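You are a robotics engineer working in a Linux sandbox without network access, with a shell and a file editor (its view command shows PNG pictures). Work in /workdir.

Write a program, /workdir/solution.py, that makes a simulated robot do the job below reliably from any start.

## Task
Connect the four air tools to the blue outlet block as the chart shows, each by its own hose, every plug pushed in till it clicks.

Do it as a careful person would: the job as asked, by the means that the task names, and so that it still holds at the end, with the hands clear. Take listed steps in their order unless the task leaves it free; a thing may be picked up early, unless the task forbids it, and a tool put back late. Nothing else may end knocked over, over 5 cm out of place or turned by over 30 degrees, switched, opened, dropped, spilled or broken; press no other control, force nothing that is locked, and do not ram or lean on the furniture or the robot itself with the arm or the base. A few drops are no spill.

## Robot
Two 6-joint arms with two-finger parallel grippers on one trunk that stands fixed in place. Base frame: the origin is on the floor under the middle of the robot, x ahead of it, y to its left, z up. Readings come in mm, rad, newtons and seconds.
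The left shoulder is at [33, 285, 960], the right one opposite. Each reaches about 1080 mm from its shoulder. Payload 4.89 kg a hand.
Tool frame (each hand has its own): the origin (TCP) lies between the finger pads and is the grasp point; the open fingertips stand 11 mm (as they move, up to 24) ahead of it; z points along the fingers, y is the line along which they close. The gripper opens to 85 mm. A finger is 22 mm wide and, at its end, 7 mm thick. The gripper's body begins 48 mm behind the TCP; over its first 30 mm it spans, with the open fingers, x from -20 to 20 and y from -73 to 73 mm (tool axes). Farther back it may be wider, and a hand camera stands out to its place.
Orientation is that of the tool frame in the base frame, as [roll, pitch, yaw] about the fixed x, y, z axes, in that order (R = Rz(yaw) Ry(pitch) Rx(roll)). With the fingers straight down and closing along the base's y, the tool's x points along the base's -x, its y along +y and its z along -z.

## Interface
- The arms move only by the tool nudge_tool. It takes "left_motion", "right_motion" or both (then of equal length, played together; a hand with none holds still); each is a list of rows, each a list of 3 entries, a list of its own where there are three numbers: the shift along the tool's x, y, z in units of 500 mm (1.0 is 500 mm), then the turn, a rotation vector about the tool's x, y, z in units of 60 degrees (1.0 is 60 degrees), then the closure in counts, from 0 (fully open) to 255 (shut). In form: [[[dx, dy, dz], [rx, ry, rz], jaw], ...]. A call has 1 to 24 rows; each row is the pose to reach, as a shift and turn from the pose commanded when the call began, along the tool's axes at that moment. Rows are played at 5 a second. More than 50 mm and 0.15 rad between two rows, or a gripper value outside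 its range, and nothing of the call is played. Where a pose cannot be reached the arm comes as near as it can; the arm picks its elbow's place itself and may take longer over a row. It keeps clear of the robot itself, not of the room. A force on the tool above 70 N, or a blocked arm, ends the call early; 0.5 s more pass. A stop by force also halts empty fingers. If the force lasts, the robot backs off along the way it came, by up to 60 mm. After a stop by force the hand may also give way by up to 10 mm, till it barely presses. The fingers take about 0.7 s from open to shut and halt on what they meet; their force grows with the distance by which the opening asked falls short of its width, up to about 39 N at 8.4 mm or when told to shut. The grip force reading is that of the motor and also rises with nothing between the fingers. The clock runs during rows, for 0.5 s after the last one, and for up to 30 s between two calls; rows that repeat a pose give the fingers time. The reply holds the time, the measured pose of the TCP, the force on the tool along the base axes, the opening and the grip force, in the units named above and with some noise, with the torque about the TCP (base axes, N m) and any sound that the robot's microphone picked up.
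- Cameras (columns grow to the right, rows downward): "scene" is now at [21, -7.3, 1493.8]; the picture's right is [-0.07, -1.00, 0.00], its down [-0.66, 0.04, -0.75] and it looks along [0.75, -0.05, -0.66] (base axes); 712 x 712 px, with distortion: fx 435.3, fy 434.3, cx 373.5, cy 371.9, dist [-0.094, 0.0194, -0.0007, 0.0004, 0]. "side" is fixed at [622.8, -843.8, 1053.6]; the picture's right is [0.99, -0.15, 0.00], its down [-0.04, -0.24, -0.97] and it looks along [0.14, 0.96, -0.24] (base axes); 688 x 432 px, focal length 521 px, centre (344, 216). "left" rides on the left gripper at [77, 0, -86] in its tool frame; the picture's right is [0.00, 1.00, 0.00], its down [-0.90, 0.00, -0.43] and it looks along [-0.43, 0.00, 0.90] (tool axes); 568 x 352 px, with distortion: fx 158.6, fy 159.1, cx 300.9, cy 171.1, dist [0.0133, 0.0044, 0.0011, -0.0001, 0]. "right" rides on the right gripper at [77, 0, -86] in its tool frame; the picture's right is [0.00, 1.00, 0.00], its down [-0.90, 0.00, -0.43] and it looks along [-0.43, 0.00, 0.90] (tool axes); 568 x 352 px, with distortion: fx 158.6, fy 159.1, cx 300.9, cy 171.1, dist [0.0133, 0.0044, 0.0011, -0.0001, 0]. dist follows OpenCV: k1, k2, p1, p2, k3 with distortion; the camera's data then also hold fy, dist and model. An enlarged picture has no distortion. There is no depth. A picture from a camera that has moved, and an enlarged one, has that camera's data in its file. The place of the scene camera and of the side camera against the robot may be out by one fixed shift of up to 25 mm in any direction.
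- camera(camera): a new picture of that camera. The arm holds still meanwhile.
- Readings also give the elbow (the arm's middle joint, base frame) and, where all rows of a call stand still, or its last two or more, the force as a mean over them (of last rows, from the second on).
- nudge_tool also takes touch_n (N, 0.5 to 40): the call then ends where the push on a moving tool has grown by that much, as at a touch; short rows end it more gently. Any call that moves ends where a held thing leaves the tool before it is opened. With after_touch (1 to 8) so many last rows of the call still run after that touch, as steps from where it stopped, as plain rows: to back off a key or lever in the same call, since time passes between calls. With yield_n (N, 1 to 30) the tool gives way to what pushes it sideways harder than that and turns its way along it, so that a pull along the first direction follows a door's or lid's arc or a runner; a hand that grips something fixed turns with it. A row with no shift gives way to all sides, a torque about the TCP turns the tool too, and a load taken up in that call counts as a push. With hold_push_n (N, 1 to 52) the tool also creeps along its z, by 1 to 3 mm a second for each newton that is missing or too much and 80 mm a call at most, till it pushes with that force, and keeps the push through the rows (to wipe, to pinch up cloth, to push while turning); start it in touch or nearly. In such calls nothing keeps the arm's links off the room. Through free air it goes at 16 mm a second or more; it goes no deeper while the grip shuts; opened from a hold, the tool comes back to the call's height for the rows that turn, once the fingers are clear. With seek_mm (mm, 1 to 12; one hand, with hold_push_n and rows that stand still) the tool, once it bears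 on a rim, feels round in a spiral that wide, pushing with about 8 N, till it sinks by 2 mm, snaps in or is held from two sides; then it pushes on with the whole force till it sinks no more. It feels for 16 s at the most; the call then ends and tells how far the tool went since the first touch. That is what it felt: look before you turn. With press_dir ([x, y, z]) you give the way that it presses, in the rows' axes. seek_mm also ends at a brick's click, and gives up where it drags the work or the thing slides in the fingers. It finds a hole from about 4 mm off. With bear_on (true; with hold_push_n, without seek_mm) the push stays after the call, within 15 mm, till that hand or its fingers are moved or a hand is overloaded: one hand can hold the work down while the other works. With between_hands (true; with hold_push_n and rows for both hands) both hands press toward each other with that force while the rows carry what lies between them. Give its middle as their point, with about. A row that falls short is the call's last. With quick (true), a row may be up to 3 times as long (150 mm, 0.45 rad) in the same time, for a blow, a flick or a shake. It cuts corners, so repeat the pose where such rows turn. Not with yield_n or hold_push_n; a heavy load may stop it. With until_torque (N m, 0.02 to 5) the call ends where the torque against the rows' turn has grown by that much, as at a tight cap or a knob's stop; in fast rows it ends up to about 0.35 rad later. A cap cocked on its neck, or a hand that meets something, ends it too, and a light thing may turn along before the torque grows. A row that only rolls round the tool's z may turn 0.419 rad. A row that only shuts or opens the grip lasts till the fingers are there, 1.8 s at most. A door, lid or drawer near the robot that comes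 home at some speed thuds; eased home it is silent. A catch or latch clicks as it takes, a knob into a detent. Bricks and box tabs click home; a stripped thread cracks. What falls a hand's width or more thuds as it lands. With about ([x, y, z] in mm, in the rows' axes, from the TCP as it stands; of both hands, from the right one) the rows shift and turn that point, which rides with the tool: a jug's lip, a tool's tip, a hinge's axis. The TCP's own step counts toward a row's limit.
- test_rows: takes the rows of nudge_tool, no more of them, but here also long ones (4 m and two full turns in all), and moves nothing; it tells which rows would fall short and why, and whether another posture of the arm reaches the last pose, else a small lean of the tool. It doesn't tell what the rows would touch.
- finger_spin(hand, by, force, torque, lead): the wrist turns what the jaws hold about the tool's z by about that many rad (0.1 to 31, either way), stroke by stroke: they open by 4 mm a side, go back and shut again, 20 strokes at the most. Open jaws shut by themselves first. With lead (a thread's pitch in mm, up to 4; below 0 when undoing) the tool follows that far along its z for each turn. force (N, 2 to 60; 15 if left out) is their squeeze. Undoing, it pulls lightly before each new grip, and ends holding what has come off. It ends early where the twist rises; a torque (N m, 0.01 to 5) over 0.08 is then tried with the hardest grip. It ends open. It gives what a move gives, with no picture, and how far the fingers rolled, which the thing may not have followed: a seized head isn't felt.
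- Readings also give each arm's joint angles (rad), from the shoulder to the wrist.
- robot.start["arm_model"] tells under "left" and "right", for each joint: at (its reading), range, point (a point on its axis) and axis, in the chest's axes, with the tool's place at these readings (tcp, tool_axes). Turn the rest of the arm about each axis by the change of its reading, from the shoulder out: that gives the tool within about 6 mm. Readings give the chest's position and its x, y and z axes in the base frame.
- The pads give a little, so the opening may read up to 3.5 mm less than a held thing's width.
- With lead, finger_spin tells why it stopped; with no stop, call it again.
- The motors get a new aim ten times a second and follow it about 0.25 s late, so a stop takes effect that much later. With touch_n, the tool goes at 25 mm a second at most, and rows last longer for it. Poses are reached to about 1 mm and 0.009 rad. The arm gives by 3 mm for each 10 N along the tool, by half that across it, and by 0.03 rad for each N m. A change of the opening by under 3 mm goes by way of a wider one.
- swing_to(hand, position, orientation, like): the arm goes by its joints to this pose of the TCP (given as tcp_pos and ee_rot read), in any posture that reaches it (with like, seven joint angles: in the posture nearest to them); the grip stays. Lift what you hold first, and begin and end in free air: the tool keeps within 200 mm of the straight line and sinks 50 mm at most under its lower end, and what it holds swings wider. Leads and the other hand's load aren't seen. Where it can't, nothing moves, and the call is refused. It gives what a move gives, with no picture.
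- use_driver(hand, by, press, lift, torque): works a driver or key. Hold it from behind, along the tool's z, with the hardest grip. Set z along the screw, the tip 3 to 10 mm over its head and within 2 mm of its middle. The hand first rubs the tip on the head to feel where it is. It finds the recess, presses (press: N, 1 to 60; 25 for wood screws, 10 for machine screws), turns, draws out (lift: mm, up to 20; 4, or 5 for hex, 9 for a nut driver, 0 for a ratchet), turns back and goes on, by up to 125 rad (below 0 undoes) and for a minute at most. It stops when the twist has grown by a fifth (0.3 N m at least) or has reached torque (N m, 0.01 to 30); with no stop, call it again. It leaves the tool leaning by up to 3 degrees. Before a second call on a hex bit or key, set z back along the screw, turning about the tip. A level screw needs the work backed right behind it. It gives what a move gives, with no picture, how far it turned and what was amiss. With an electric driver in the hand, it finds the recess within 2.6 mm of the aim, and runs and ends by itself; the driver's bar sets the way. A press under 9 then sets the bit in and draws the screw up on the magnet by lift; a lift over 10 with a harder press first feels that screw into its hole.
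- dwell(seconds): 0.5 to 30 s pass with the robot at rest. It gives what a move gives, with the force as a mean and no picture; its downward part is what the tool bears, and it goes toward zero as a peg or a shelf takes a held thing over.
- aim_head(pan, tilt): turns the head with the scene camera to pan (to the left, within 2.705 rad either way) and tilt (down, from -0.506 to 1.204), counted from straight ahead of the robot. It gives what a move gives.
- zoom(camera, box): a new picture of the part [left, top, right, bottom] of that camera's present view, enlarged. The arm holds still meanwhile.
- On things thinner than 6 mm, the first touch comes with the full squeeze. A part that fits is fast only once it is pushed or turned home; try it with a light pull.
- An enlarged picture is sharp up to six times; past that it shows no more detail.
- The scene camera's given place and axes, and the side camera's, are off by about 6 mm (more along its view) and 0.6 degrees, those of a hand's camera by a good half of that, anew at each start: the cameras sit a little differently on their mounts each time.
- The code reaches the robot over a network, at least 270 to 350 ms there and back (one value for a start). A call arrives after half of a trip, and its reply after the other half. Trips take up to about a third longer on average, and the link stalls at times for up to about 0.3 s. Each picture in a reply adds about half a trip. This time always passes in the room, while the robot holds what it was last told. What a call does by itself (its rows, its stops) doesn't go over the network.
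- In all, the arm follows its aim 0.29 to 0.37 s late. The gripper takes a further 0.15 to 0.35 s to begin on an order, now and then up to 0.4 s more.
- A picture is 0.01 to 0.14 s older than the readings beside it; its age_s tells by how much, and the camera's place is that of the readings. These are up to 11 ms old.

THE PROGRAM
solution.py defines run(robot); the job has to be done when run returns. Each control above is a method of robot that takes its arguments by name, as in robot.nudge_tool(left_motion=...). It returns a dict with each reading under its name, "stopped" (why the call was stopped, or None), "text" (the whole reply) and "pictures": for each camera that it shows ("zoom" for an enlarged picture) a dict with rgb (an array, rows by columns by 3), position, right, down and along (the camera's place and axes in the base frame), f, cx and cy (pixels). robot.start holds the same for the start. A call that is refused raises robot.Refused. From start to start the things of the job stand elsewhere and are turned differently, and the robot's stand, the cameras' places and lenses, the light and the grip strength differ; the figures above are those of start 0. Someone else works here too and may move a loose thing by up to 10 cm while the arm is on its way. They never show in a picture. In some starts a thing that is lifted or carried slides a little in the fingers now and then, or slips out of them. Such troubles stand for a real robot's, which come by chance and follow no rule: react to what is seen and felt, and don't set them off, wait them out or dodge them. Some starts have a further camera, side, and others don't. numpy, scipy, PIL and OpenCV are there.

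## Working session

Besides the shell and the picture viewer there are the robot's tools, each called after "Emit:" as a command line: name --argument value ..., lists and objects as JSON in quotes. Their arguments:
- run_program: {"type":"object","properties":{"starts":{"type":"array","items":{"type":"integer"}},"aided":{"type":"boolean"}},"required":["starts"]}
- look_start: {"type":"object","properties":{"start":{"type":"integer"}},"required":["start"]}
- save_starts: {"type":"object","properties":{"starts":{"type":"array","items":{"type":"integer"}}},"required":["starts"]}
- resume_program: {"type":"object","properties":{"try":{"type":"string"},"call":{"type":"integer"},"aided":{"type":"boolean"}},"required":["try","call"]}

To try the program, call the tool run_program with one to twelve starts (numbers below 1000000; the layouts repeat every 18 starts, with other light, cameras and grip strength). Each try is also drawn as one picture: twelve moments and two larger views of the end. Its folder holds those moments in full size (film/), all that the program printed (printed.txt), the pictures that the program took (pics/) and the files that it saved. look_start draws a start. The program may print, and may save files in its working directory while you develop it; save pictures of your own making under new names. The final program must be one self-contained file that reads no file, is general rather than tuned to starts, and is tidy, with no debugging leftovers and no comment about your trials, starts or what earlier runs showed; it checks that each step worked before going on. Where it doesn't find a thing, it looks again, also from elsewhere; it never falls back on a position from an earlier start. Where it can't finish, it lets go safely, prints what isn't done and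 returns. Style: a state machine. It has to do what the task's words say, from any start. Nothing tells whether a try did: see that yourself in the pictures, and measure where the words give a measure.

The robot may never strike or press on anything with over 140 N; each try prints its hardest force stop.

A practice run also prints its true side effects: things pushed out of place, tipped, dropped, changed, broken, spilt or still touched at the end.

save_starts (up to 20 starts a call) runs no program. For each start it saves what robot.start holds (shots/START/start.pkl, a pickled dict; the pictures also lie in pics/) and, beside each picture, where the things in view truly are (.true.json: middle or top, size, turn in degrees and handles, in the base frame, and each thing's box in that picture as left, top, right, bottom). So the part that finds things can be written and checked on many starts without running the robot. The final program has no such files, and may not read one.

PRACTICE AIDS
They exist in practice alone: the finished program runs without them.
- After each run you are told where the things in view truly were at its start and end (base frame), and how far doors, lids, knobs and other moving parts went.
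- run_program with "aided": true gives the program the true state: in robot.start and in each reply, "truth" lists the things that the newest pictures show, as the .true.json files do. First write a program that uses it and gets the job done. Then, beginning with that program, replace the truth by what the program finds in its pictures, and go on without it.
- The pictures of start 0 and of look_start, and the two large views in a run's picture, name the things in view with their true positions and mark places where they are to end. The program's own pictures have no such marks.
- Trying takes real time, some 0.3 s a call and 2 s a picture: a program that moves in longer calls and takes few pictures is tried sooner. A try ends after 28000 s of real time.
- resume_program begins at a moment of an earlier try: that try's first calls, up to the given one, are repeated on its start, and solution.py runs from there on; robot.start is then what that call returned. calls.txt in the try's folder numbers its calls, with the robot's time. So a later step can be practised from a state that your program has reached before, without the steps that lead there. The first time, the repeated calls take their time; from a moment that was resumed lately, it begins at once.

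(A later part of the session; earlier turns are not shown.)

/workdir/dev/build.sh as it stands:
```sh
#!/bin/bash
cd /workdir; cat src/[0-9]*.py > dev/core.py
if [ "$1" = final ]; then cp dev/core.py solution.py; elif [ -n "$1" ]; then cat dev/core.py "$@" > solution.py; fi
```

```bash
cd /workdir; cat src/60_body.py; cat src/70_job.py
```

```text
# ---------------------------------------------------------------------------------------
# Arms and cameras
# ---------------------------------------------------------------------------------------

class Body:
    """The robot's arms and cameras, driven by poses in the base frame."""

    def __init__(self, robot):
        self.robot = robot
        self.reading = start = robot.start
        self.sounds = ""
        self.wide = {name: View.of(picture) for name, picture in start["pictures"].items()}
        self.mount = {name: np.zeros(6) for name in self.wide}
        self.gap_asked = dict.fromkeys(SIDE, FULL_GAP)
        self.aim = {hand: Pose(np.zeros(3)) for hand in SIDE}
        self.aim_axes, self.lens, self.shoulders = {}, {}, {}
        for hand in SIDE:
            self.take_over(hand)
            tcp, axes = self.measured(hand)
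            self.lens[hand] = (axes @ (self.wide[hand].origin - tcp), self.wide[hand].axes @ axes.T)
            self.shoulders[hand] = (np.array(start["chest position"])
                                    + np.array(start["arm_model"][hand]["point"][0]) @ start["chest axes"])

    def call(self, name, **arguments):
        reply = getattr(self.robot, name)(**arguments)
        if "left_tcp_pos" in reply:
            self.reading = reply
        self.sounds += str(reply.get("heard") or "")
        return reply

    def measured(self, hand):
        """The TCP and the tool's axes (rows) as last read."""
        axes = Rotation.from_euler("xyz", self.reading[hand + "_ee_rot"]).as_matrix().T
        return np.array(self.reading[hand + "_tcp_pos"], float), axes

    def pose(self, hand):
        tcp, axes = self.measured(hand)
        yaw = wrap(math.atan2(axes[1, 1], axes[1, 0]) - math.pi / 2, self.aim[hand].yaw)
        return Pose(tcp, yaw, math.atan2(axes[2] @ heading_vector(yaw), -axes[2, 2]))

    def take_over(self, hand):
        """Count further moves from where the hand is measured to be."""
        self.aim[hand], self.aim_axes[hand] = self.pose(hand), self.measured(hand)[1]

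    def force(self, hand):
        return np.array(self.reading.get(hand + "_mean force", self.reading[hand + "_force"]), float)

    def gap(self, hand):
        return float(self.reading[hand + "_finger_gap"])

    def move(self, paths, step=45.0, wait=0, rest=0, gaps=None, **options):
        """Wait some rows, move the hands through lists of poses, rest some rows.  False if stopped early."""
        self.gap_asked.update(gaps or {})
        plans = {}
        for hand, path in paths.items():
            last = self.aim[hand]
            plans[hand] = [last] * wait
            for goal in path:
                angle = math.hypot(goal.yaw - last.yaw, goal.tilt - last.tilt)
                count = max(1, math.ceil(max(math.dist(goal.tcp, last.tcp) / step, angle / 0.14)))
                plans[hand] += [last.toward(goal, (k + 1) / count) for k in range(count)]
                last = goal
        total = max(map(len, plans.values())) + rest
        for first in range(0, total, 24):
            motions = {}
            for hand, plan in plans.items():
                poses = [plan[min(k, len(plan) - 1)] for k in range(first, min(total, first + 24))]
                motions[hand + "_motion"] = [self.row_for(hand, pose) for pose in poses]
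                self.aim[hand], self.aim_axes[hand] = poses[-1], poses[-1].axes
            if self.call("nudge_tool", **motions, **options)["stopped"]:
                for hand in paths:
                    self.take_over(hand)
                return False
        return True

    def row_for(self, hand, pose):
        axes = self.aim_axes[hand]
        shift = axes @ (pose.tcp - self.aim[hand].tcp) / 500
        turn = Rotation.from_matrix(axes @ pose.axes.T).as_rotvec() / math.radians(60)
        closure = np.interp(self.gap_asked[hand], [0, 13.3, 27, 35, FULL_GAP], [255, 215, 175, 150, 0])
        return [shift.tolist(), turn.tolist(), round(closure)]

    def settle(self, hand, goal):
        """Go to a pose nearby, taking out what earlier moves have left undone.  True if there."""
        for _ in range(3):
            tcp, axes = self.measured(hand)
            if math.dist(tcp, goal.tcp) < 1.2 and np.abs(axes - goal.axes).max() < 0.02:
                break
            self.take_over(hand)
            self.move({hand: [goal]}, step=6.0, rest=1)
        return math.dist(self.measured(hand)[0], goal.tcp) < 2.5

    def push_along(self, hand, way, tare):
        """How hard the hand pushes along a way; below 0 if it pulls."""
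        return (tare - self.force(hand)) @ way

    def press(self, hand, way, tare, low, high):
        """Shift the hand along a way till its push is between low and high.  True if it is."""
        for _ in range(4):
            push = self.push_along(hand, way, tare)
            if low < push < high:
                return True
            self.move({hand: [self.aim[hand].shifted(way * ((low + high) / 2 - push) / STIFFNESS)]}, step=1.5, rest=2)
        return low < self.push_along(hand, way, tare) < high

    def camera_pose(self, hand, eye, yaw, tilt):
        """The pose that has the hand's camera at this point."""
        pose = Pose(eye, yaw, tilt)
        return pose.shifted(-self.lens[hand][0] @ pose.axes)

    def look(self, camera):
        self.wide[camera] = View.of(self.call("camera", camera=camera)["pictures"][camera])
        return self.wide[camera].remounted(self.mount[camera])

    def zoom(self, camera, box):
        """An enlarged picture of at least this box, as far as the camera's field goes."""
        size = self.wide[camera].size
        box = np.clip(np.reshape(box, (2, 2)), 0, size)
        half = size * np.clip(((box[1] - box[0]) / size).max(), 1 / 6, 0.98) / 2
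        middle = np.clip(box.mean(0), half, size - half)
        reply = self.call("zoom", camera=camera, box=[round(v) for v in (*(middle - half), *(middle + half))])
        return View.of(reply["pictures"]["zoom"]).remounted(self.mount[camera])

    def zoom_on(self, camera, points):
        """An enlarged picture that holds these points."""
        view = self.wide[camera]
        if camera in SIDE:
            (tcp, axes), (offset, lens_axes) = self.measured(camera), self.lens[camera]
            view = replace(view, origin=tcp + offset @ axes, axes=lens_axes @ axes)
        pixels = view.remounted(self.mount[camera]).project(np.reshape(points, (-1, 3)))
        return self.zoom(camera, [pixels.min(0), pixels.max(0)])

    def zoom_round(self, camera, point, reach):
        return self.zoom_on(camera, point + corners(*[(-reach, reach)] * 2, (0,)).T)


# ---------------------------------------------------------------------------------------
# The job
# ---------------------------------------------------------------------------------------

class Job:
    """The state machine.  Each state is a method that returns the next state, or None at the end."""

    MOST_TASKS = 45

    # Where a camera looks at the couplers from: how far to its side it aims, the hand's yaw and tilt,
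    # the camera's distance and rise (degrees), and half the width that it takes in.
    CALIBRATION_VIEWS = [(130, 0, 35, 270, 38, 150), (170, 45, 20, 200, 50, 90),
                         (170, 0, 0, 180, 60, 110), (170, -45, 20, 200, 50, 90)]
    # Where a camera looks at the hoses from, in the row's frame, and the hand's tilt (degrees).
    SURVEY_VIEWS = [(-150, 195, 300, 0), (-330, 300, 260, 25)]
    # How these places change when a look is repeated.
    OTHER_PLACES = [(0, 0, 0), (-30, 45, 30), (20, -20, 70), (-60, 10, 110)]

    def __init__(self, robot):
        self.body = Body(robot)
        self.row = self.connections = self.planner = None
        self.task = self.target = self.tare = None
        self.calibrated, self.views = False, []
        self.clicked = {}
        self.looks, self.setbacks = Counter(), Counter()
        self.tasks = 0

    def run(self):
        state = self.find_row
        while state:
            try:
                state = state()
            except self.body.robot.Refused as refusal:
                print("Refused:", refusal)
                state = None if state == self.finish else self.finish

    def again(self, state, most):
        """The same state once more, or the end if it has had that many looks."""
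        self.looks[state.__name__] += 1
        return state if self.looks[state.__name__] < most else self.finish

    # Finding things ----------------------------------------------------------------------

    def find_row(self):
        """Find the outlet block with the head's camera, and from it the row of couplers."""
        body, look = self.body, self.looks["find_row"]
        body.move({hand: [self.parked(hand)] for hand in SIDE})
        if look:
            body.call("aim_head", pan=[0.0, 0.3, -0.3][look % 3], tilt=[0.72, 0.55, 0.9][look // 3])
        for box in block_candidates(body.look("scene")):
            view = body.zoom("scene", box + [-8, -14, 8, 8])
            self.row = row_from_outlets(view)
            if self.row:
                return self.read_chart
        return self.again(self.find_row, 9)

    def read_chart(self):
        """Read the chart and the labels: with the head's camera, and failing that with the hands'."""
        body, row, look = self.body, self.row, self.looks["read_chart"]
        if look >= 2 and not self.calibrated:
            return self.calibrate
        labels = {}
        for group in (TOOLS[:2], OUTLETS, TOOLS[2:]):
            left = row.offsets[group]
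            camera = self.viewpoint(look, row.point(-90, left.mean(), 230), 15)
            view = body.zoom_on(camera, row.point(*corners((0, 80), (left.max() + 50, left.min() - 50), (30, 80))))
            labels.update(dict.fromkeys(group, view))
        camera = self.viewpoint(look, row.point(-220, 120 * (-1) ** look, 260), 50)
        half = 330 + 60 * (look % 2)
        chart = body.zoom_on(camera, row.point(*corners((120, 300), (-half, half), (30, 260))))
        self.connections = read_connections(chart.upright(), labels, row)
        if self.connections is None:
            return self.again(self.read_chart, 6)
        print("Couplers for each hose, counted from the left:", self.connections)
        return self.survey if self.calibrated else self.calibrate

    def viewpoint(self, look, eye, tilt):
        """The head's camera for the first two looks; after that a hand's, brought to this eye point."""
        if look < 2:
            return "scene"
        hand = "left" if eye[1] > 0 else "right"
        self.travel(hand, self.body.camera_pose(hand, eye + 20 * (look - 2) * UP, self.row.yaw, math.radians(tilt)))
        return hand

    def calibrate(self):
        """Fit the row and the hand cameras' mounts to the holes, seen from several sides."""
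        body, row = self.body, self.row
        change = self.OTHER_PLACES[self.looks["calibrate"]]
        for left, yaw, tilt, distance, rise, half in self.CALIBRATION_VIEWS:
            poses = {}
            for hand, side in SIDE.items():
                heading = row.yaw + side * math.radians(yaw)
                eye = (row.point(change[0], side * (left + abs(change[1])), COUPLER_HEIGHT)
                       - distance * heading_vector(heading, -math.radians(rise)))
                poses[hand] = [body.camera_pose(hand, eye, heading, math.radians(tilt))]
            body.move(poses, rest=2)
            for hand, side in SIDE.items():
                box = corners((-15, 15), (side * left - half, side * left + half), (25, 60))
                self.views.append((hand, body.zoom_on(hand, row.point(*box))))
        sightings = match_holes(row, self.views)
        for tolerance in (3.0, 0.8, 0.8):
            if min(sum(sighting[0] == hand for sighting in sightings) for hand in SIDE) < 7:
                return self.again(self.calibrate, 3)
            fitted, mounts, errors = adjust(row, sightings)
            sightings = list(itertools.compress(sightings, errors < tolerance))
        self.row, self.calibrated = fitted, True
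        body.mount.update(mounts)
        return self.survey if self.connections else self.read_chart

    def survey(self):
        """Look at all the hoses from four places."""
        body, row = self.body, self.row
        change = self.OTHER_PLACES[self.looks["survey"] % len(self.OTHER_PLACES)]
        sights = []
        for *place, tilt in self.SURVEY_VIEWS:
            ahead, left, height = np.add(place, change)
            body.move({hand: [body.camera_pose(hand, row.point(ahead, side * left, height), row.yaw, math.radians(tilt))]
                       for hand, side in SIDE.items()}, rest=1, gaps=dict.fromkeys(SIDE, FULL_GAP))
            for hand, side in SIDE.items():
                sights.append(Sight(body.zoom_on(hand, row.point(*corners((-240, 20), (-side * 50, side * 470), (0,))))))
        hoses = [find_hose(sights, row, colour, couplers) for colour, couplers in self.connections.items()]
        self.planner = Planner(row, body.shoulders, self.connections, [hose for hose in hoses if hose])
        return self.choose

    def choose(self):
        """Pick the next task.  Where a hose wasn't seen whole, look from elsewhere first."""
        hoses = self.planner.hoses
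        if self.count_seated() == len(COUPLER_OFFSETS) or self.tasks == self.MOST_TASKS:
            return self.finish
        doubtful = sum(hose.whole for hose in hoses) < len(self.connections)
        if doubtful and self.looks["survey"] == 0:
            return self.again(self.survey, 5)
        self.task = self.planner.next_task(self.clicked, self.setbacks)
        if self.task is None:
            return self.again(self.survey, 5)
        self.looks["survey"] = 0
        self.tasks += 1
        return self.approach

    def count_seated(self):
        """How many clicked plugs are seen as deep as when first seen.  Those that have come out are struck off."""
        count = 0
        for hose in self.planner.hoses:
            out = {seat: -SHOULDER_AHEAD - self.row.local(plug.centre)[0] for seat, plug in zip(hose.seats, hose.plugs)}
            for coupler in set(self.connections[hose.colour]) & set(self.clicked):
                if self.clicked[coupler] is None and coupler in out:
                    self.clicked[coupler] = min(out[coupler], 1.8)
                if coupler in out and out[coupler] < self.clicked[coupler] + 1.0:
                    count += 1
                elif coupler in out or hose.whole:
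                    del self.clicked[coupler]
        return count

    # Handling a plug ---------------------------------------------------------------------

    def approach(self):
        """Hover over the plug or hose, and see that it still lies there."""
        body, task, row = self.body, self.task, self.row
        hand, colour = task.hold.hand, task.hose.colour
        if not self.travel(hand, task.grip.backed(55), task.gap):
            return self.fail("the hand met something on its way")
        self.target = expected = task.hold.plug_at(task.grip)
        sight = Sight(body.zoom_round(hand, expected.centre, 42))
        if not task.on_boot:
            across = task.grip.backed(-20).tcp + np.outer(np.arange(-3, 4), task.grip.axes[1])
            there = sight.view.sample(sight.share[colour], across).max() > 0.5
            return self.take if there or task.in_mouth else self.fail("it isn't where it was")
        plug = fit_plug([sight], colour, expected, [3.0, 2.5, 0.5, 0.12, 0.02], row.bench)
        if not plug.seen or math.dist(plug.centre, expected.centre) > 6:
            return self.fail("the plug isn't where it was")
        if not task.in_mouth:
            self.target = replace(expected, centre=np.r_[plug.centre[:2], expected.centre[2]], yaw=plug.yaw)
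            task.way_in[-1] = task.hold.pose_for(self.target.centre, plug.yaw, expected.pitch)
        return self.take

    def take(self):
        """Go down till the fingertips feel the bench, slide them to their place, and close them."""
        body, task = self.body, self.task
        hand, entry = task.hold.hand, task.way_in[0]
        if len(task.way_in) > 1:
            body.move({hand: [entry.backed(55)]}, step=20.0, rest=1)
        self.tare = body.force(hand)
        body.take_over(hand)
        body.move({hand: [entry, entry.shifted(-2.5 * UP)]}, step=5.0, touch_n=8.0)
        body.take_over(hand)
        if body.aim[hand].tcp[2] > entry.tcp[2] + 2.5:
            return self.fail("the fingers landed on something")
        z = body.aim[hand].tcp[2] + max(body.push_along(hand, -UP, self.tare), 0.0) / STIFFNESS
        if len(task.way_in) > 1 and not body.move({hand: [pose.at_height(z + 0.7) for pose in task.way_in]}, step=5.0,
                                                  wait=3, gaps={hand: SLIDE_GAP}, touch_n=10.0):
            return self.fail("the fingers met something on the bench")
        body.move({hand: [task.grip.at_height(z)]}, rest=1)
        body.move({hand: [body.aim[hand]]}, rest=2, gaps={hand: 0.0})
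        if not self.holding():
            return self.fail("the fingers didn't close on it alone")
        tcp, axes = body.measured(hand)
        task.hold = replace(task.hold, place=axes @ (self.target.centre + 0.7 * UP - tcp) * [1, 0, 1])
        return self.lay_down if task.path else self.push if task.in_mouth else self.carry

    def holding(self):
        task = self.task
        low, high = (12.0, 17.5) if task.on_boot else (1.5, 15.0 if task.in_mouth else 7.5)
        return low < self.body.gap(task.hold.hand) < high

    def before_hole(self, distance):
        """The pose that has the held plug's nose this far in front of its hole."""
        centre = self.row.holes[self.task.coupler] - (NOSE_AHEAD + distance) * self.row.axes[0]
        return self.task.hold.pose_for(centre + 0.3 * UP, self.row.yaw)

    def above_hole(self):
        return self.before_hole(STAND_OFF + 4).shifted((CARRY_HEIGHT - COUPLER_HEIGHT) * UP)

    def carry(self):
        """Lift the plug and bring it in front of its coupler."""
        body, task = self.body, self.task
        above, goal = self.above_hole(), self.before_hole(STAND_OFF)
        path = [*self.planner.way_out(task, above.tcp[2]), above, above.toward(goal, 0.7), goal]
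        arrived = body.move({task.hold.hand: path}, step=20.0, rest=2)
        if not self.holding():
            return self.fail("the plug slipped out")
        return self.line_up if arrived else self.fail("the hand met something on its way")

    def line_up(self):
        """See how the plug sits in the fingers, and set its nose before the hole."""
        body, task = self.body, self.task
        hand = task.hold.hand
        pose = body.pose(hand)
        expected = task.hold.plug_at(pose)
        sight = Sight(body.zoom_round(hand, expected.centre, 32), dim=0.1)
        plug = fit_plug([sight], task.hose.colour, expected, [2.0, 0.7, 0.3, 0.02, 0.02], self.row.bench)
        if not plug.seen or math.dist(plug.centre, expected.centre) > 5:
            return self.put_back("the plug has shifted in the fingers")
        task.hold = replace(task.hold, place=pose.axes @ ((plug.centre + expected.centre) / 2 - pose.tcp))
        self.tare = body.force(hand)
        return self.push if body.settle(hand, self.before_hole(5)) else self.put_back("the coupler is out of reach")

    def depth(self):
        """How far the nose is in its hole, if the plug hasn't slid in the fingers."""
        return (self.body.measured(self.task.hold.hand)[0] - self.before_hole(0).tcp) @ self.row.axes[0]

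    def advance(self, distance):
        """Push on by one step, giving way sideways so that the plug doesn't cant.  Returns the push."""
        body, hand, way = self.body, self.task.hold.hand, self.row.axes[0]
        force = body.force(hand) - self.tare
        give = np.clip(0.25 * (force - (force @ way) * way), -1.5, 1.5)
        body.move({hand: [body.aim[hand].shifted(distance * way + give)]}, step=3.0, rest=2)
        return body.push_along(hand, way, self.tare)

    def push(self):
        """Push the plug in till it snaps and meets its stop; if it bears on the rim instead, feel for the hole."""
        body, task = self.body, self.task
        hand, body.sounds = task.hold.hand, ""
        entered, sought, last = task.in_mouth, False, 22.0
        push = self.advance(max(-self.depth(), 2.0))
        for _ in range(18):
            if "snap" in body.sounds or (task.in_mouth and self.depth() > 10.5):
                last = min(last, self.depth() + 3.5)
            if not self.holding():
                return self.fail("the plug slipped out")
            if push > (17.0 if last < 22 else 30.0) or self.depth() > last:
                break
            entered = entered or (self.depth() > 3.5 and push < 14)
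            if push > 11 and self.depth() < 2 and not entered:
                if sought:
                    break
                body.move({hand: [body.aim[hand]]}, rest=2, hold_push_n=10.0, seek_mm=6.0,
                          press_dir=(body.aim_axes[hand] @ self.row.axes[0]).tolist())
                body.take_over(hand)
                sought = True
            push = self.advance(2.2)
        if "snap" in body.sounds or task.in_mouth:
            return self.try_pull
        if not entered:
            return self.put_back("the plug didn't go in")
        body.press(hand, self.row.axes[0], self.tare, -2.0, 5.0)
        return self.fail("the plug didn't snap in")

    def try_pull(self):
        """Pull lightly on the plug; if it stays in, let it go."""
        body, hand, way = self.body, self.task.hold.hand, self.row.axes[0]
        body.press(hand, way, self.tare, -2.0, 8.0)
        seated = body.measured(hand)[0]
        held = body.press(hand, way, self.tare, -6.5, -1.8)
        if not held or "pop" in body.sounds or (seated - body.measured(hand)[0]) @ way > 3:
            return self.put_back("the plug came out again")
        self.clicked[self.task.coupler] = None
        self.setbacks[self.task.coupler] += self.task.in_mouth
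        print(f"The {self.task.hose.colour} hose has clicked into coupler {self.task.coupler}.")
        return self.withdraw

    def put_back(self, why):
        """Draw the held plug back from the coupler, to lay it down and take it afresh."""
        body, task = self.body, self.task
        print(f"The {task.hose.colour} hose: {why}.")
        body.move({task.hold.hand: [self.before_hole(STAND_OFF + 4)]}, step=6.0)
        above = self.above_hole()
        rest = task.hold.pose_for(self.row.point(-75, self.row.offsets[task.coupler], PLUG_RADIUS), self.row.yaw)
        task.path = [above, *(self.planner.laying_path(task.hose, task.hold, above) or [rest.backed(50), rest])]
        return self.lay_down

    def lay_down(self):
        """Carry what the hand holds along the task's path, and set it on the bench."""
        body, task = self.body, self.task
        hand, (*way, spot) = task.hold.hand, task.path
        self.setbacks[task.coupler] += 1
        body.move({hand: way}, step=16.0)
        body.move({hand: [spot]}, step=5.0, touch_n=6.0)
        return self.withdraw

    def fail(self, why):
        print(f"The {self.task.hose.colour} hose: {why}.")
        self.setbacks[self.task.coupler] += 1
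        return self.withdraw

    def withdraw(self):
        """Open the fingers a little and lift the hand clear."""
        self.let_go(self.task.hold.hand)
        return self.survey

    def finish(self):
        """Take the hands away, and say what is left undone."""
        if self.task:
            self.let_go(self.task.hold.hand)
        self.body.move({hand: [self.parked(hand)] for hand in SIDE}, gaps=dict.fromkeys(SIDE, FULL_GAP))
        if self.planner is None:
            print("Nothing is connected: the couplers or the chart could not be made out.")
        for colour, couplers in (self.connections or {}).items():
            missing = sorted(set(couplers) - set(self.clicked))
            print(f"The {colour} hose " + (f"is NOT in couplers {missing}." if missing else "is connected."))

    # Moves that several states share -----------------------------------------------------

    def parked(self, hand):
        return Pose(self.body.shoulders[hand] + [500.0, 40.0 * SIDE[hand], 130.0])

    def travel(self, hand, goal, gap=FULL_GAP):
        """Bring an empty hand to a pose from above, while the other one makes room."""
        other = next(name for name in SIDE if name != hand)
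        above = goal.at_height(max(goal.tcp[2], self.row.bench + TRAVEL_HEIGHT))
        return self.body.move({hand: [above, goal], other: [self.parked(other)]}, rest=1, gaps={hand: gap})

    def let_go(self, hand):
        body = self.body
        shut = body.gap_asked[hand] == 0
        lifted = body.aim[hand].backed(30)
        body.move({hand: [lifted, lifted.at_height(max(lifted.tcp[2], self.row.bench + TRAVEL_HEIGHT))]}, step=25.0,
                  wait=5 * shut, gaps={hand: max(self.task.gap, body.gap(hand) + 8)} if shut else None)


def run(robot):
    Job(robot).run()
```

```bash
cd /workdir; cat src/50_hoses.py; cat dev/sv2.py dev/sv.py dev/ld.py; cd dev && ./build.sh dev/log.py; python -c "import ast;ast.parse(open('/workdir/solution.py').read())"
```

```text
# ---------------------------------------------------------------------------------------
# Hoses and plugs
# ---------------------------------------------------------------------------------------

@dataclass
class Plug:
    """A plug's centre, the way its nose points, and how well the pictures bear that out (0 to 1)."""

    centre: np.ndarray
    yaw: float
    pitch: float = 0.0
    quality: float = 0.0

    @property
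    def axis(self):
        return heading_vector(self.yaw, self.pitch)

    @property
    def seen(self):
        return self.quality > 0.4

    def points(self):
        return self.centre + np.outer(np.linspace(-CONE_BEHIND, SHOULDER_AHEAD + 3, 8), self.axis)


@dataclass
class Hose:
    """A hose's middle line, from plugs[0] to plugs[1], and the coupler that each nose is in, if any."""

    colour: str
    line: np.ndarray
    plugs: list
    seats: list

    def from_end(self, end):
        """The same hose, with that end first."""
        return Hose(self.colour, self.line[::-1], self.plugs[::-1], self.seats[::-1]) if end else self

    @property
    def whole(self):
        return all(plug.seen for plug in self.plugs)


class Sight:
    """A view, with where the hoses' colours are in it."""

    def __init__(self, view, dim=0.4):
        self.view = view
        self.colours = Colours(view.rgb, dim)
        self.share = {colour: self.colours.share(colour) for colour in HUE}

    def clues(self, colour, row):
        """Two maps for a hose: how thick its colour lies, and odds that are above 0 on it and 0 where it may hide."""
        def grown(mask, width):
            return cv2.dilate(mask.astype(np.uint8), np.ones((width, width), np.uint8)) > 0

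        fixtures = np.zeros(self.view.rgb.shape[:2], np.uint8)
        for box in row.boxes():
            outline = cv2.convexHull(self.view.project(row.point(*corners(*box))).round().astype(np.int32))
            cv2.fillConvexPoly(fixtures, outline, 1)
        share, scale = self.share[colour], self.view.scale(row.point(-100, 0, 0))
        if colour == "blue":  # The block is blue too, but darker.
            share = np.where(grown(fixtures, 5), share * ramp(self.colours.light, 0.65, 0.9), share)
        kernel = np.ones((2 * round(15 * scale) + 1,) * 2)
        broad = grown(cv2.morphologyEx((share > 0.3).astype(np.uint8), cv2.MORPH_OPEN, kernel), 7)
        others = sum(self.share[other] for other in HUE if other != colour)
        hidden = np.where(fixtures, -0.7, np.where(grown(others > 0.4, 3), 0.0, -1.2))
        odds = np.maximum(-1.2 + 1.9 * ramp(blur(share, 1.0), 0.0, 0.8) ** 0.6, hidden)
        return blur(share * ~broad, 4 * scale), np.where(broad, 0.0, odds).astype(np.float32)


def boot_contrast(sights, colour, centres, yaws, pitches):
    """For plugs in these poses near one place, how well the boot fills this colour's outline (0 to 1)."""
    along = np.tile([-1.5, -4.0, -6.5, -9.0, -11.5, -15.0, -17.0, -19.0, -24.0], 2)[:, None]
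    flank_side = np.repeat([1, -1], len(along) // 2)[:, None]
    radius = np.interp(-along, [CONE_BEHIND, BOOT_BEHIND], [PLUG_RADIUS, HOSE_RADIUS])
    round_rim = np.linspace(0.6, math.pi - 0.6, 7)[:, None]
    place, centre, axis = centres.mean(0), centres[:, None], heading_vector(yaws, pitches)[:, None]
    contrasts = []
    for sight in sights:
        view, scale = sight.view, sight.view.scale(place)
        if view.shows(place):
            share, soft = blur(sight.share[colour], max(0.5, 0.8 * scale)), max(1.3, 1.3 / scale)
            side = np.cross(axis, unit(centre - view.origin))
            sine, side = np.maximum(np.linalg.norm(side, axis=-1, keepdims=True), 0.4), unit(side)
            flank = centre + along * axis + radius * flank_side * side
            rim = centre + PLUG_RADIUS * (np.cos(round_rim) * side + np.sin(round_rim) * np.cross(axis, side))
            contrasts.append(sum(
                weight * (view.sample(share, edge - soft * outward) - view.sample(share, edge + soft * outward)).mean(1)
                for edge, outward, weight in ((flank, flank_side * side, 0.65), (rim, axis / sine, 0.35))))
    return np.mean(contrasts, axis=0) if contrasts else np.zeros(len(centres))


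def fit_plug(sights, colour, guess, spread, floor):
    """The plug near guess that suits the views best, found by drawing ever closer samples.

    spread is how far off the guess may be: along the plug, sideways, upward, in yaw and in pitch.
    """
    frame = np.array([heading_vector(guess.yaw), heading_vector(guess.yaw + math.pi / 2), UP])

    def poses(offsets):
        return guess.centre + offsets[..., :3] @ frame, guess.yaw + offsets[..., 3], guess.pitch + offsets[..., 4]

    random = np.random.default_rng(0)
    middle, cover = np.zeros(5), np.diag(np.square(spread))
    for count in (1200, 500, 300, 250, 250, 250, 250):
        offsets = random.multivariate_normal(middle, cover, count)
        offsets[:, 2] = np.maximum(offsets[:, 2], floor + PLUG_RADIUS - guess.centre[2])
        merit = boot_contrast(sights, colour, *poses(offsets)) - 0.008 * np.square(offsets / spread).sum(1)
        best = offsets[np.argsort(-merit)[:25]]
        middle, cover = best.mean(0), 1.3 * np.cov(best.T) + np.diag(np.square(spread)) / 2500
    return Plug(*poses(middle), float(boot_contrast(sights, colour, *poses(middle[None]))[0]))


def plug_in_coupler(sights, row, colour, coupler):
    """The plug of this colour whose nose is in a coupler, or None."""
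    home = Plug(row.point(-SHOULDER_AHEAD - 4, row.offsets[coupler], COUPLER_HEIGHT), row.yaw)
    plug = fit_plug(sights, colour, home, [6.0, 0.8, 0.8, 0.04, 0.06], row.bench)
    nose = plug.centre + NOSE_AHEAD * plug.axis - row.holes[coupler]
    return plug if plug.seen and nose @ row.axes[0] > -4 and np.abs(row.axes[1:] @ nose).max() < 5 else None


def loose_plugs(sights, thick, row, colour, taken):
    """The plugs of this colour apart from those taken, the surest first.  They are sought where it lies thickest."""
    spots = row.point(*np.meshgrid(np.arange(-BENCH_FRONT - 10, 110, 3.0), np.arange(-520, 520, 3.0), [7, 14, 23, 34])).reshape(-1, 3)
    values = np.array([sight.view.sample(image, spots, np.nan) for sight, image in zip(sights, thick)])
    promise = np.nansum(values, axis=0) / np.maximum(np.isfinite(values).sum(0), 2)
    yaws, plugs = np.arange(0, 2 * math.pi, 0.2), []
    for plug in taken:
        promise[np.linalg.norm(spots - plug.centre + 10 * plug.axis, axis=1) < 40] = 0.0
    while len(plugs) < 6 and promise.max() > 0.35 and len(taken) + sum(plug.quality > 0.55 for plug in plugs) < 2:
        spot = spots[promise.argmax()]
        centres = spot + 8 * heading_vector(yaws)
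        best = boot_contrast(sights, colour, centres, yaws, 0.0).argmax()
        plugs.append(fit_plug(sights, colour, Plug(centres[best], yaws[best]), [4.0, 3.0, 4.0, 0.25, 0.12], row.bench))
        promise[np.linalg.norm((spots - spot) * [1, 1, 0.5], axis=1) < 22] = 0.0
    distinct = []
    for plug in sorted(plugs, key=lambda plug: -plug.quality):
        if (plug.seen and row.local(plug.centre)[0] > -BENCH_FRONT - 12
                and all(math.dist(plug.centre, other.centre) > 13 for other in taken + distinct)):
            distinct.append(plug)
    return distinct


def follow(support, plug, floor, goals):
    """The line from a plug along its hose that gathers most support (a beam search); it ends at any of the goals."""
    bends = np.array(list(itertools.product([-0.7, -0.4, -0.22, -0.1, 0, 0.1, 0.22, 0.4, 0.7], [-0.6, -0.2, 0, 0.2, 0.6])))
    best = plug.centre - np.outer(TRACE_STEP * np.arange(4), plug.axis)
    lines, angles, scores, most = best[None], np.array([[plug.yaw + math.pi, -plug.pitch]]), np.zeros(1), 0.0
    for _ in range(round((HOSE_LENGTH + BOOT_BEHIND) / TRACE_STEP) + 2):
        parent = np.repeat(np.arange(len(lines)), len(bends))
        last, bend = lines[parent, -1], np.tile(bends, (len(lines), 1))
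        angles = angles[parent] + bend
        lowest = np.arcsin(np.clip((floor + HOSE_RADIUS - last[:, 2]) / TRACE_STEP, -1.0, 0.5))
        angles[:, 1] = np.clip(angles[:, 1], lowest, 1.5)
        tips = last + TRACE_STEP * heading_vector(*angles.T)
        scores = (scores[parent] + (support(tips) + support((tips + last) / 2)) / 2
                  - np.square(bend) @ [2.5, 3.0] - 0.002 * (tips[:, 2] - floor) - 0.5)
        order = np.argsort(-scores)[:2500]
        cells = np.round(tips[order] / 1.3).astype(np.int64) @ [1, 4000, 16000000]
        keep = order[np.sort(np.unique(cells, return_index=True)[1])[:200]]
        lines, angles = np.concatenate([lines[parent[keep]], tips[keep, None]], axis=1), angles[keep]
        doubled = np.linalg.norm(lines[:, :-3] - lines[:, -1:], axis=-1).min(1) < 7
        scores = scores[keep] - 3.0 * doubled
        leader = lines[scores.argmax()]
        if any(math.dist(leader[-1], goal) < 9 for goal in goals):
            return leader
        if scores.max() > most:
            best, most = leader, scores.max()
        elif scores.max() < most - 15:
            break
    return best


def far_end(sights, row, colour, line):
    """The line and the plug at its end.  A hose that hangs over the edge is taken as going straight on."""
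    over = np.flatnonzero(row.inset(line[8:]) < -15)
    line = line[:8 + over[0]] if len(over) else line
    step = line[-1] - line[-4]
    tip = Plug(line[-1], math.atan2(step[1], step[0]))
    if not len(over):
        return line, fit_plug(sights, colour, tip, [7.0, 3.0, 6.0, 0.3, 0.3], row.bench)
    missing = (HOSE_LENGTH + 2 * BOOT_BEHIND) / TRACE_STEP - len(line)
    line = np.vstack([line, tip.centre + np.outer(TRACE_STEP * np.arange(1, missing), tip.axis)])
    return line, replace(tip, centre=line[-1])


def find_hose(sights, row, colour, couplers):
    """Find a hose's plugs and trace it from one to the other; None if neither is seen."""
    thick, odds = zip(*(sight.clues(colour, row) for sight in sights))

    def support(points):
        return sum(sight.view.sample(image, points) for sight, image in zip(sights, odds))

    ends = [(plug, coupler) for coupler in couplers if (plug := plug_in_coupler(sights, row, colour, coupler))]
    ends += [(plug, None) for plug in loose_plugs(sights, thick, row, colour, [plug for plug, _ in ends])]
    if not ends:
        return None
    plugs, seats = map(list, zip(*ends[:2]))
    line = follow(support, plugs[0], row.bench, [plug.centre - 4 * TRACE_STEP * plug.axis for plug in plugs[1:]])
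    if len(plugs) == 1:
        line, plug = far_end(sights, row, colour, line)
        return Hose(colour, line, [plugs[0], plug], [*seats, None])
    back = follow(support, plugs[1], row.bench, line[len(line) // 3:])
    line = line[:np.linalg.norm(line - back[-1], axis=1).argmin() + 1] if len(back) > 5 else line
    bridge = np.linspace(line[-1], back[-1], round(math.dist(line[-1], back[-1]) / TRACE_STEP) + 1)
    return Hose(colour, np.vstack([line[:-1], bridge[:-1], back[::-1]]), plugs, seats)


"""sv2.py run:idx:view ... : draw surveys"""
from ld import *
from draw import *
from mont import mont
import sys,glob
ims=[];L=[];C={}
for a in sys.argv[1:]:
    run,i,vs=a.split(':'); r,s=run.split('.')
    if run not in C: C[run]=[d for d in load(f'../runs/{int(r):03d}_start{s}/d.pkl') if d['kind']=='survey']
    d=C[run][int(i)]
    for k in vs: ims.append(draw(d['views'][int(k)],d['hoses'],1.1)); L.append(f"{a} c{d['call']}")
mont(ims,3 if len(ims)>4 else 2,'a.png',labels=L)
"""sv.py run idx[,idx..] [views] [re] : draw surveys"""
from ld import *
from draw import *
from mont import mont
import sys,glob
CON={'yellow':[1,5],'blue':[4,7],'red':[0,3],'green':[2,6]}
D=load(glob.glob(f'../runs/{sys.argv[1]}*/d.pkl')[0]); S=[d for d in D if d['kind']=='survey']
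vs=[int(c) for c in (sys.argv[3] if len(sys.argv)>3 else '0123')]
ims=[];L=[]
for i in map(int,sys.argv[2].split(',')):
    d=S[i]; H=d['hoses']
    if 're' in sys.argv:
        si=[Sight(v) for v in d['views']]; H=[find_hose(si,d['row'],c,CON[c]) for c in CON]
    if 'raw' in sys.argv: H=[]
    for k in vs: ims.append(draw(d['views'][k],H,1.5 if len(vs)*len(sys.argv[2].split(','))<=6 else 1.1)); L.append(f"{i} c{d['call']}")
mont(ims,2 if len(ims)<=6 else 3,'a.png',labels=L)
import pickle,core,numpy as np
np.set_printoptions(precision=2,suppress=True,linewidth=200)
def un(x):
    if isinstance(x,dict):
        if '__c' in x: return getattr(core,x['__c'])(**{k:un(v) for k,v in x.items() if k!='__c'})
        return {k:un(v) for k,v in x.items()}
    if isinstance(x,list): return [un(v) for v in x]
    return x
def load(f): return un(pickle.load(open(f,'rb')))
```

Emit:
run_program --starts '[21,22,23,24,25,26]'

```text
start 21: the program ran to its end; ended at 426 s after 239 calls; force stops 0; side effects: none; picture: runs/012_start21/film.png
truly, at the start (base frame, mm): yellow air hose middle [748.0, -201.0, 744.0]; yellow plug middle [687.0, 30.0, 747.0], turned -164.0 degrees; yellow plug middle [801.0, -435.0, 747.0], turned 16.0 degrees; blue air hose middle [601.0, -171.0, 743.0]; blue plug middle [596.0, 68.0, 747.0], turned 31.0 degrees; blue plug middle [607.0, -411.0, 747.0], turned 105.0 degrees; red air hose middle [781.0, 72.0, 748.0]; red plug middle [846.0, 302.0, 747.0], turned 160.0 degrees; red plug middle [718.0, -159.0, 748.0], turned -26.0 degrees; green air hose middle [735.0, -133.0, 743.0]; green plug middle [745.0, 104.0, 747.0], turned 171.0 degrees; green plug middle [697.0, -369.0, 747.0], turned -176.0 degrees
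truly, at the end (base frame, mm): yellow air hose middle [663.0, -70.0, 763.0]; yellow plug middle [771.0, 70.0, 785.0], turned 130.0 degrees; yellow plug middle [770.0, -165.0, 784.0], turned -173.0 degrees; blue air hose middle [655.0, -215.0, 761.0]; blue plug middle [771.0, -115.0, 785.0], turned 39.0 degrees; blue plug middle [770.0, -315.0, 785.0], turned 149.0 degrees; red air hose middle [656.0, 30.0, 765.0]; red plug middle [770.0, 135.0, 785.0], turned 101.0 degrees; red plug middle [771.0, -65.0, 785.0], turned 90.0 degrees; green air hose middle [661.0, -117.0, 761.0]; green plug middle [771.0, -15.0, 785.0], turned -53.0 degrees; green plug middle [771.0, -250.0, 784.0], turned 151.0 degrees; scrap tray middle [788.0, -600.0, 755.0], turned -90.0 degrees; clamp flange middle [748.0, -800.0, 861.0], turned -90.0 degrees
clicked 8 tasks 8 setbacks {3: 0, 4: 0, 5: 0, 6: 0, 7: 0, 1: 0, 0: 0, 2: 0} real 671

start 22: the program ran to its end; ended at 546 s after 300 calls; force stops 0; side effects: none; picture: runs/012_start22/film.png
truly, at the start (base frame, mm): yellow air hose middle [667.0, -77.0, 745.0]; yellow plug middle [643.0, 159.0, 748.0], turned -75.0 degrees; yellow plug middle [653.0, -316.0, 747.0], turned 169.0 degrees; blue air hose middle [636.0, 5.0, 743.0]; blue plug middle [682.0, 241.0, 747.0], turned 69.0 degrees; blue plug middle [599.0, -232.0, 747.0], turned 89.0 degrees; red air hose middle [752.0, 25.0, 743.0]; red plug middle [784.0, 263.0, 747.0], turned 77.0 degrees; red plug middle [735.0, -213.0, 747.0], turned 115.0 degrees; green air hose middle [689.0, -49.0, 744.0]; green plug middle [604.0, 172.0, 747.0], turned -68.0 degrees; green plug middle [722.0, -282.0, 747.0], turned -8.0 degrees
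truly, at the end (base frame, mm): yellow air hose middle [659.0, -9.0, 766.0]; yellow plug middle [770.0, 120.0, 784.0], turned 45.0 degrees; yellow plug middle [768.0, -116.0, 784.0], turned 100.0 degrees; blue air hose middle [667.0, -124.0, 766.0]; blue plug middle [770.0, -65.0, 784.0], turned -72.0 degrees; blue plug middle [771.0, -265.0, 785.0], turned -108.0 degrees; red air hose middle [659.0, 69.0, 760.0]; red plug middle [771.0, 185.0, 785.0], turned 46.0 degrees; red plug middle [771.0, -15.0, 784.0], turned 149.0 degrees; green air hose middle [660.0, -92.0, 763.0]; green plug middle [770.0, 35.0, 784.0], turned 70.0 degrees; green plug middle [770.0, -200.0, 785.0], turned -96.0 degrees; clamp flange middle [748.0, -750.0, 861.0], turned -90.0 degrees; scrap tray middle [788.0, -550.0, 755.0], turned -90.0 degrees; clogged brush middle [748.0, -750.0, 844.0], turned -90.0 degrees
clicked 8 tasks 10 setbacks {4: 0, 2: 0, 1: 0, 0: 0, 3: 1, 5: 2, 6: 0, 7: 0} real 871

start 23: the program ran to its end; ended at 771 s after 425 calls; force stops 0; side effects: none; picture: runs/012_start23/film.png
truly, at the start (base frame, mm): yellow air hose middle [788.0, 164.0, 744.0]; yellow plug middle [726.0, 395.0, 747.0], turned 170.0 degrees; yellow plug middle [877.0, -57.0, 748.0], turned -56.0 degrees; blue air hose middle [701.0, 54.0, 743.0]; blue plug middle [705.0, 294.0, 747.0], turned 30.0 degrees; blue plug middle [697.0, -186.0, 747.0], turned 101.0 degrees; red air hose middle [839.0, 11.0, 743.0]; red plug middle [840.0, 250.0, 747.0], turned -154.0 degrees; red plug middle [845.0, -228.0, 747.0], turned -154.0 degrees; green air hose middle [733.0, -13.0, 743.0]; green plug middle [753.0, 226.0, 747.0], turned 121.0 degrees; green plug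 middle [712.0, -252.0, 747.0], turned 120.0 degrees
truly, at the end (base frame, mm): yellow air hose middle [689.0, -34.0, 702.0]; yellow plug middle [870.0, -16.0, 785.0], turned 91.0 degrees; yellow plug middle [627.0, -41.0, 502.0], turned -80.0 degrees; blue air hose middle [755.0, -64.0, 761.0]; blue plug middle [871.0, 35.0, 785.0], turned -37.0 degrees; blue plug middle [871.0, -165.0, 785.0], turned -162.0 degrees; red air hose middle [725.0, 354.0, 766.0]; red plug middle [870.0, 285.0, 785.0], turned 94.0 degrees; red plug middle [605.0, 362.0, 610.0], turned 150.0 degrees; green air hose middle [759.0, 21.0, 760.0]; green plug middle [870.0, 135.0, 784.0], turned 83.0 degrees; green plug middle [871.0, -100.0, 785.0], turned 146.0 degrees; clamp flange middle [848.0, -650.0, 861.0], turned -90.0 degrees; clogged brush middle [848.0, -650.0, 844.0], turned -90.0 degrees
clicked 6 tasks 18 setbacks {4: 0, 2: 3, 1: 4, 0: 1, 3: 4, 6: 0, 7: 0, 5: 0} real 1200

start 24: the program ran to its end; ended at 444 s after 247 calls; force stops 0; side effects: none; picture: runs/012_start24/film.png
truly, at the start (base frame, mm): yellow air hose middle [820.0, -155.0, 743.0]; yellow plug middle [809.0, 84.0, 747.0], turned 31.0 degrees; yellow plug middle [830.0, -395.0, 747.0], turned 59.0 degrees; blue air hose middle [664.0, -121.0, 743.0]; blue plug middle [653.0, 118.0, 747.0], turned 32.0 degrees; blue plug middle [676.0, -361.0, 747.0], turned 106.0 degrees; red air hose middle [750.0, 47.0, 743.0]; red plug middle [750.0, 287.0, 747.0], turned 118.0 degrees; red plug middle [752.0, -193.0, 747.0], turned 125.0 degrees; green air hose middle [694.0, 33.0, 743.0]; green plug middle [705.0, 273.0, 747.0], turned 143.0 degrees; green plug middle [683.0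, -206.0, 747.0], turned 133.0 degrees
truly, at the end (base frame, mm): yellow air hose middle [708.0, 0.0, 760.0]; yellow plug middle [821.0, 120.0, 784.0], turned -11.0 degrees; yellow plug middle [821.0, -115.0, 785.0], turned 144.0 degrees; blue air hose middle [716.0, -133.0, 764.0]; blue plug middle [821.0, -65.0, 785.0], turned 88.0 degrees; blue plug middle [821.0, -265.0, 785.0], turned 142.0 degrees; red air hose middle [709.0, 71.0, 763.0]; red plug middle [821.0, 185.0, 785.0], turned -54.0 degrees; red plug middle [821.0, -15.0, 785.0], turned 164.0 degrees; green air hose middle [708.0, -84.0, 762.0]; green plug middle [821.0, 35.0, 785.0], turned -16.0 degrees; green plug middle [820.0, -200.0, 784.0], turned 176.0 degrees; clamp flange middle [798.0, -750.0, 861.0], turned -90.0 degrees
clicked 8 tasks 9 setbacks {4: 0, 3: 0, 5: 0, 7: 0, 2: 0, 6: 0, 0: 0, 1: 1} real 656

start 25: the program ran to its end; ended at 781 s after 423 calls; force stops 0; side effects: none; picture: runs/012_start25/film.png
truly, at the start (base frame, mm): yellow air hose middle [783.0, -81.0, 744.0]; yellow plug middle [818.0, 155.0, 747.0], turned -99.0 degrees; yellow plug middle [758.0, -319.0, 747.0], turned 177.0 degrees; blue air hose middle [704.0, -6.0, 744.0]; blue plug middle [653.0, 227.0, 747.0], turned 13.0 degrees; blue plug middle [751.0, -240.0, 747.0], turned -170.0 degrees; red air hose middle [763.0, 169.0, 743.0]; red plug middle [698.0, 398.0, 747.0], turned -7.0 degrees; red plug middle [834.0, -60.0, 747.0], turned -110.0 degrees; green air hose middle [720.0, 95.0, 744.0]; green plug middle [761.0, 331.0, 747.0], turned -104.0 degrees; green plug middle [696.0, -144.0, 747.0], turned 16.0 degrees
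truly, at the end (base frame, mm): yellow air hose middle [707.0, 103.0, 763.0]; yellow plug middle [616.0, 241.0, 748.0], turned 49.0 degrees; yellow plug middle [821.0, -14.0, 785.0], turned -93.0 degrees; blue air hose middle [725.0, -19.0, 767.0]; blue plug middle [821.0, 35.0, 785.0], turned -88.0 degrees; blue plug middle [820.0, -164.0, 785.0], turned -94.0 degrees; red air hose middle [730.0, 137.0, 761.0]; red plug middle [821.0, 285.0, 784.0], turned -5.0 degrees; red plug middle [820.0, 83.0, 785.0], turned 97.0 degrees; green air hose middle [727.0, 51.0, 761.0]; green plug middle [821.0, 135.0, 785.0], turned -16.0 degrees; green plug middle [820.0, -100.0, 784.0], turned -96.0 degrees; clamp flange middle [798.0, -650.0, 861.0], turned -90.0 degrees; clogged brush middle [798.0, -650.0, 844.0], turned -90.0 degrees; scrap tray middle [838.0, -450.0, 755.0], turned -90.0 degrees
clicked 7 tasks 18 setbacks {4: 2, 2: 0, 0: 0, 1: 6, 3: 1, 5: 0, 7: 2, 6: 0} real 1263

start 26: the program ran to its end; ended at 799 s after 428 calls; force stops 0; side effects: none; picture: runs/012_start26/film.png
truly, at the start (base frame, mm): yellow air hose middle [760.0, 2.0, 744.0]; yellow plug middle [738.0, 240.0, 747.0], turned 174.0 degrees; yellow plug middle [782.0, -236.0, 747.0], turned -4.0 degrees; blue air hose middle [722.0, 163.0, 743.0]; blue plug middle [728.0, 402.0, 747.0], turned -13.0 degrees; blue plug middle [752.0, -70.0, 748.0], turned -68.0 degrees; red air hose middle [758.0, 43.0, 743.0]; red plug middle [776.0, 281.0, 747.0], turned -154.0 degrees; red plug middle [737.0, -195.0, 747.0], turned 175.0 degrees; green air hose middle [627.0, 87.0, 743.0]; green plug middle [613.0, 327.0, 747.0], turned 149.0 degrees; green plug middle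 [641.0, -152.0, 747.0], turned 139.0 degrees; air line chart middle [1006.0, 126.0, 873.0], turned -87.0 degrees
truly, at the end (base frame, mm): yellow air hose middle [674.0, 119.0, 763.0]; yellow plug middle [771.0, 220.0, 785.0], turned -89.0 degrees; yellow plug middle [770.0, -14.0, 784.0], turned 173.0 degrees; blue air hose middle [672.0, -23.0, 776.0]; blue plug middle [770.0, 36.0, 785.0], turned -54.0 degrees; blue plug middle [770.0, -164.0, 785.0], turned -84.0 degrees; red air hose middle [660.0, 185.0, 765.0]; red plug middle [771.0, 285.0, 785.0], turned -5.0 degrees; red plug middle [771.0, 84.0, 785.0], turned -88.0 degrees; green air hose middle [608.0, 103.0, 739.0]; green plug middle [695.0, 145.0, 748.0], turned -93.0 degrees; green plug middle [505.0, 70.0, 613.0], turned 154.0 degrees; clamp flange middle [748.0, -650.0, 861.0], turned -90.0 degrees; clogged brush middle [748.0, -650.0, 844.0], turned -90.0 degrees; scrap tray middle [788.0, -450.0, 755.0], turned -90.0 degrees
clicked 7 tasks 18 setbacks {2: 1, 4: 0, 5: 0, 1: 1, 0: 1, 7: 0, 3: 0, 6: 8} real 1304
```

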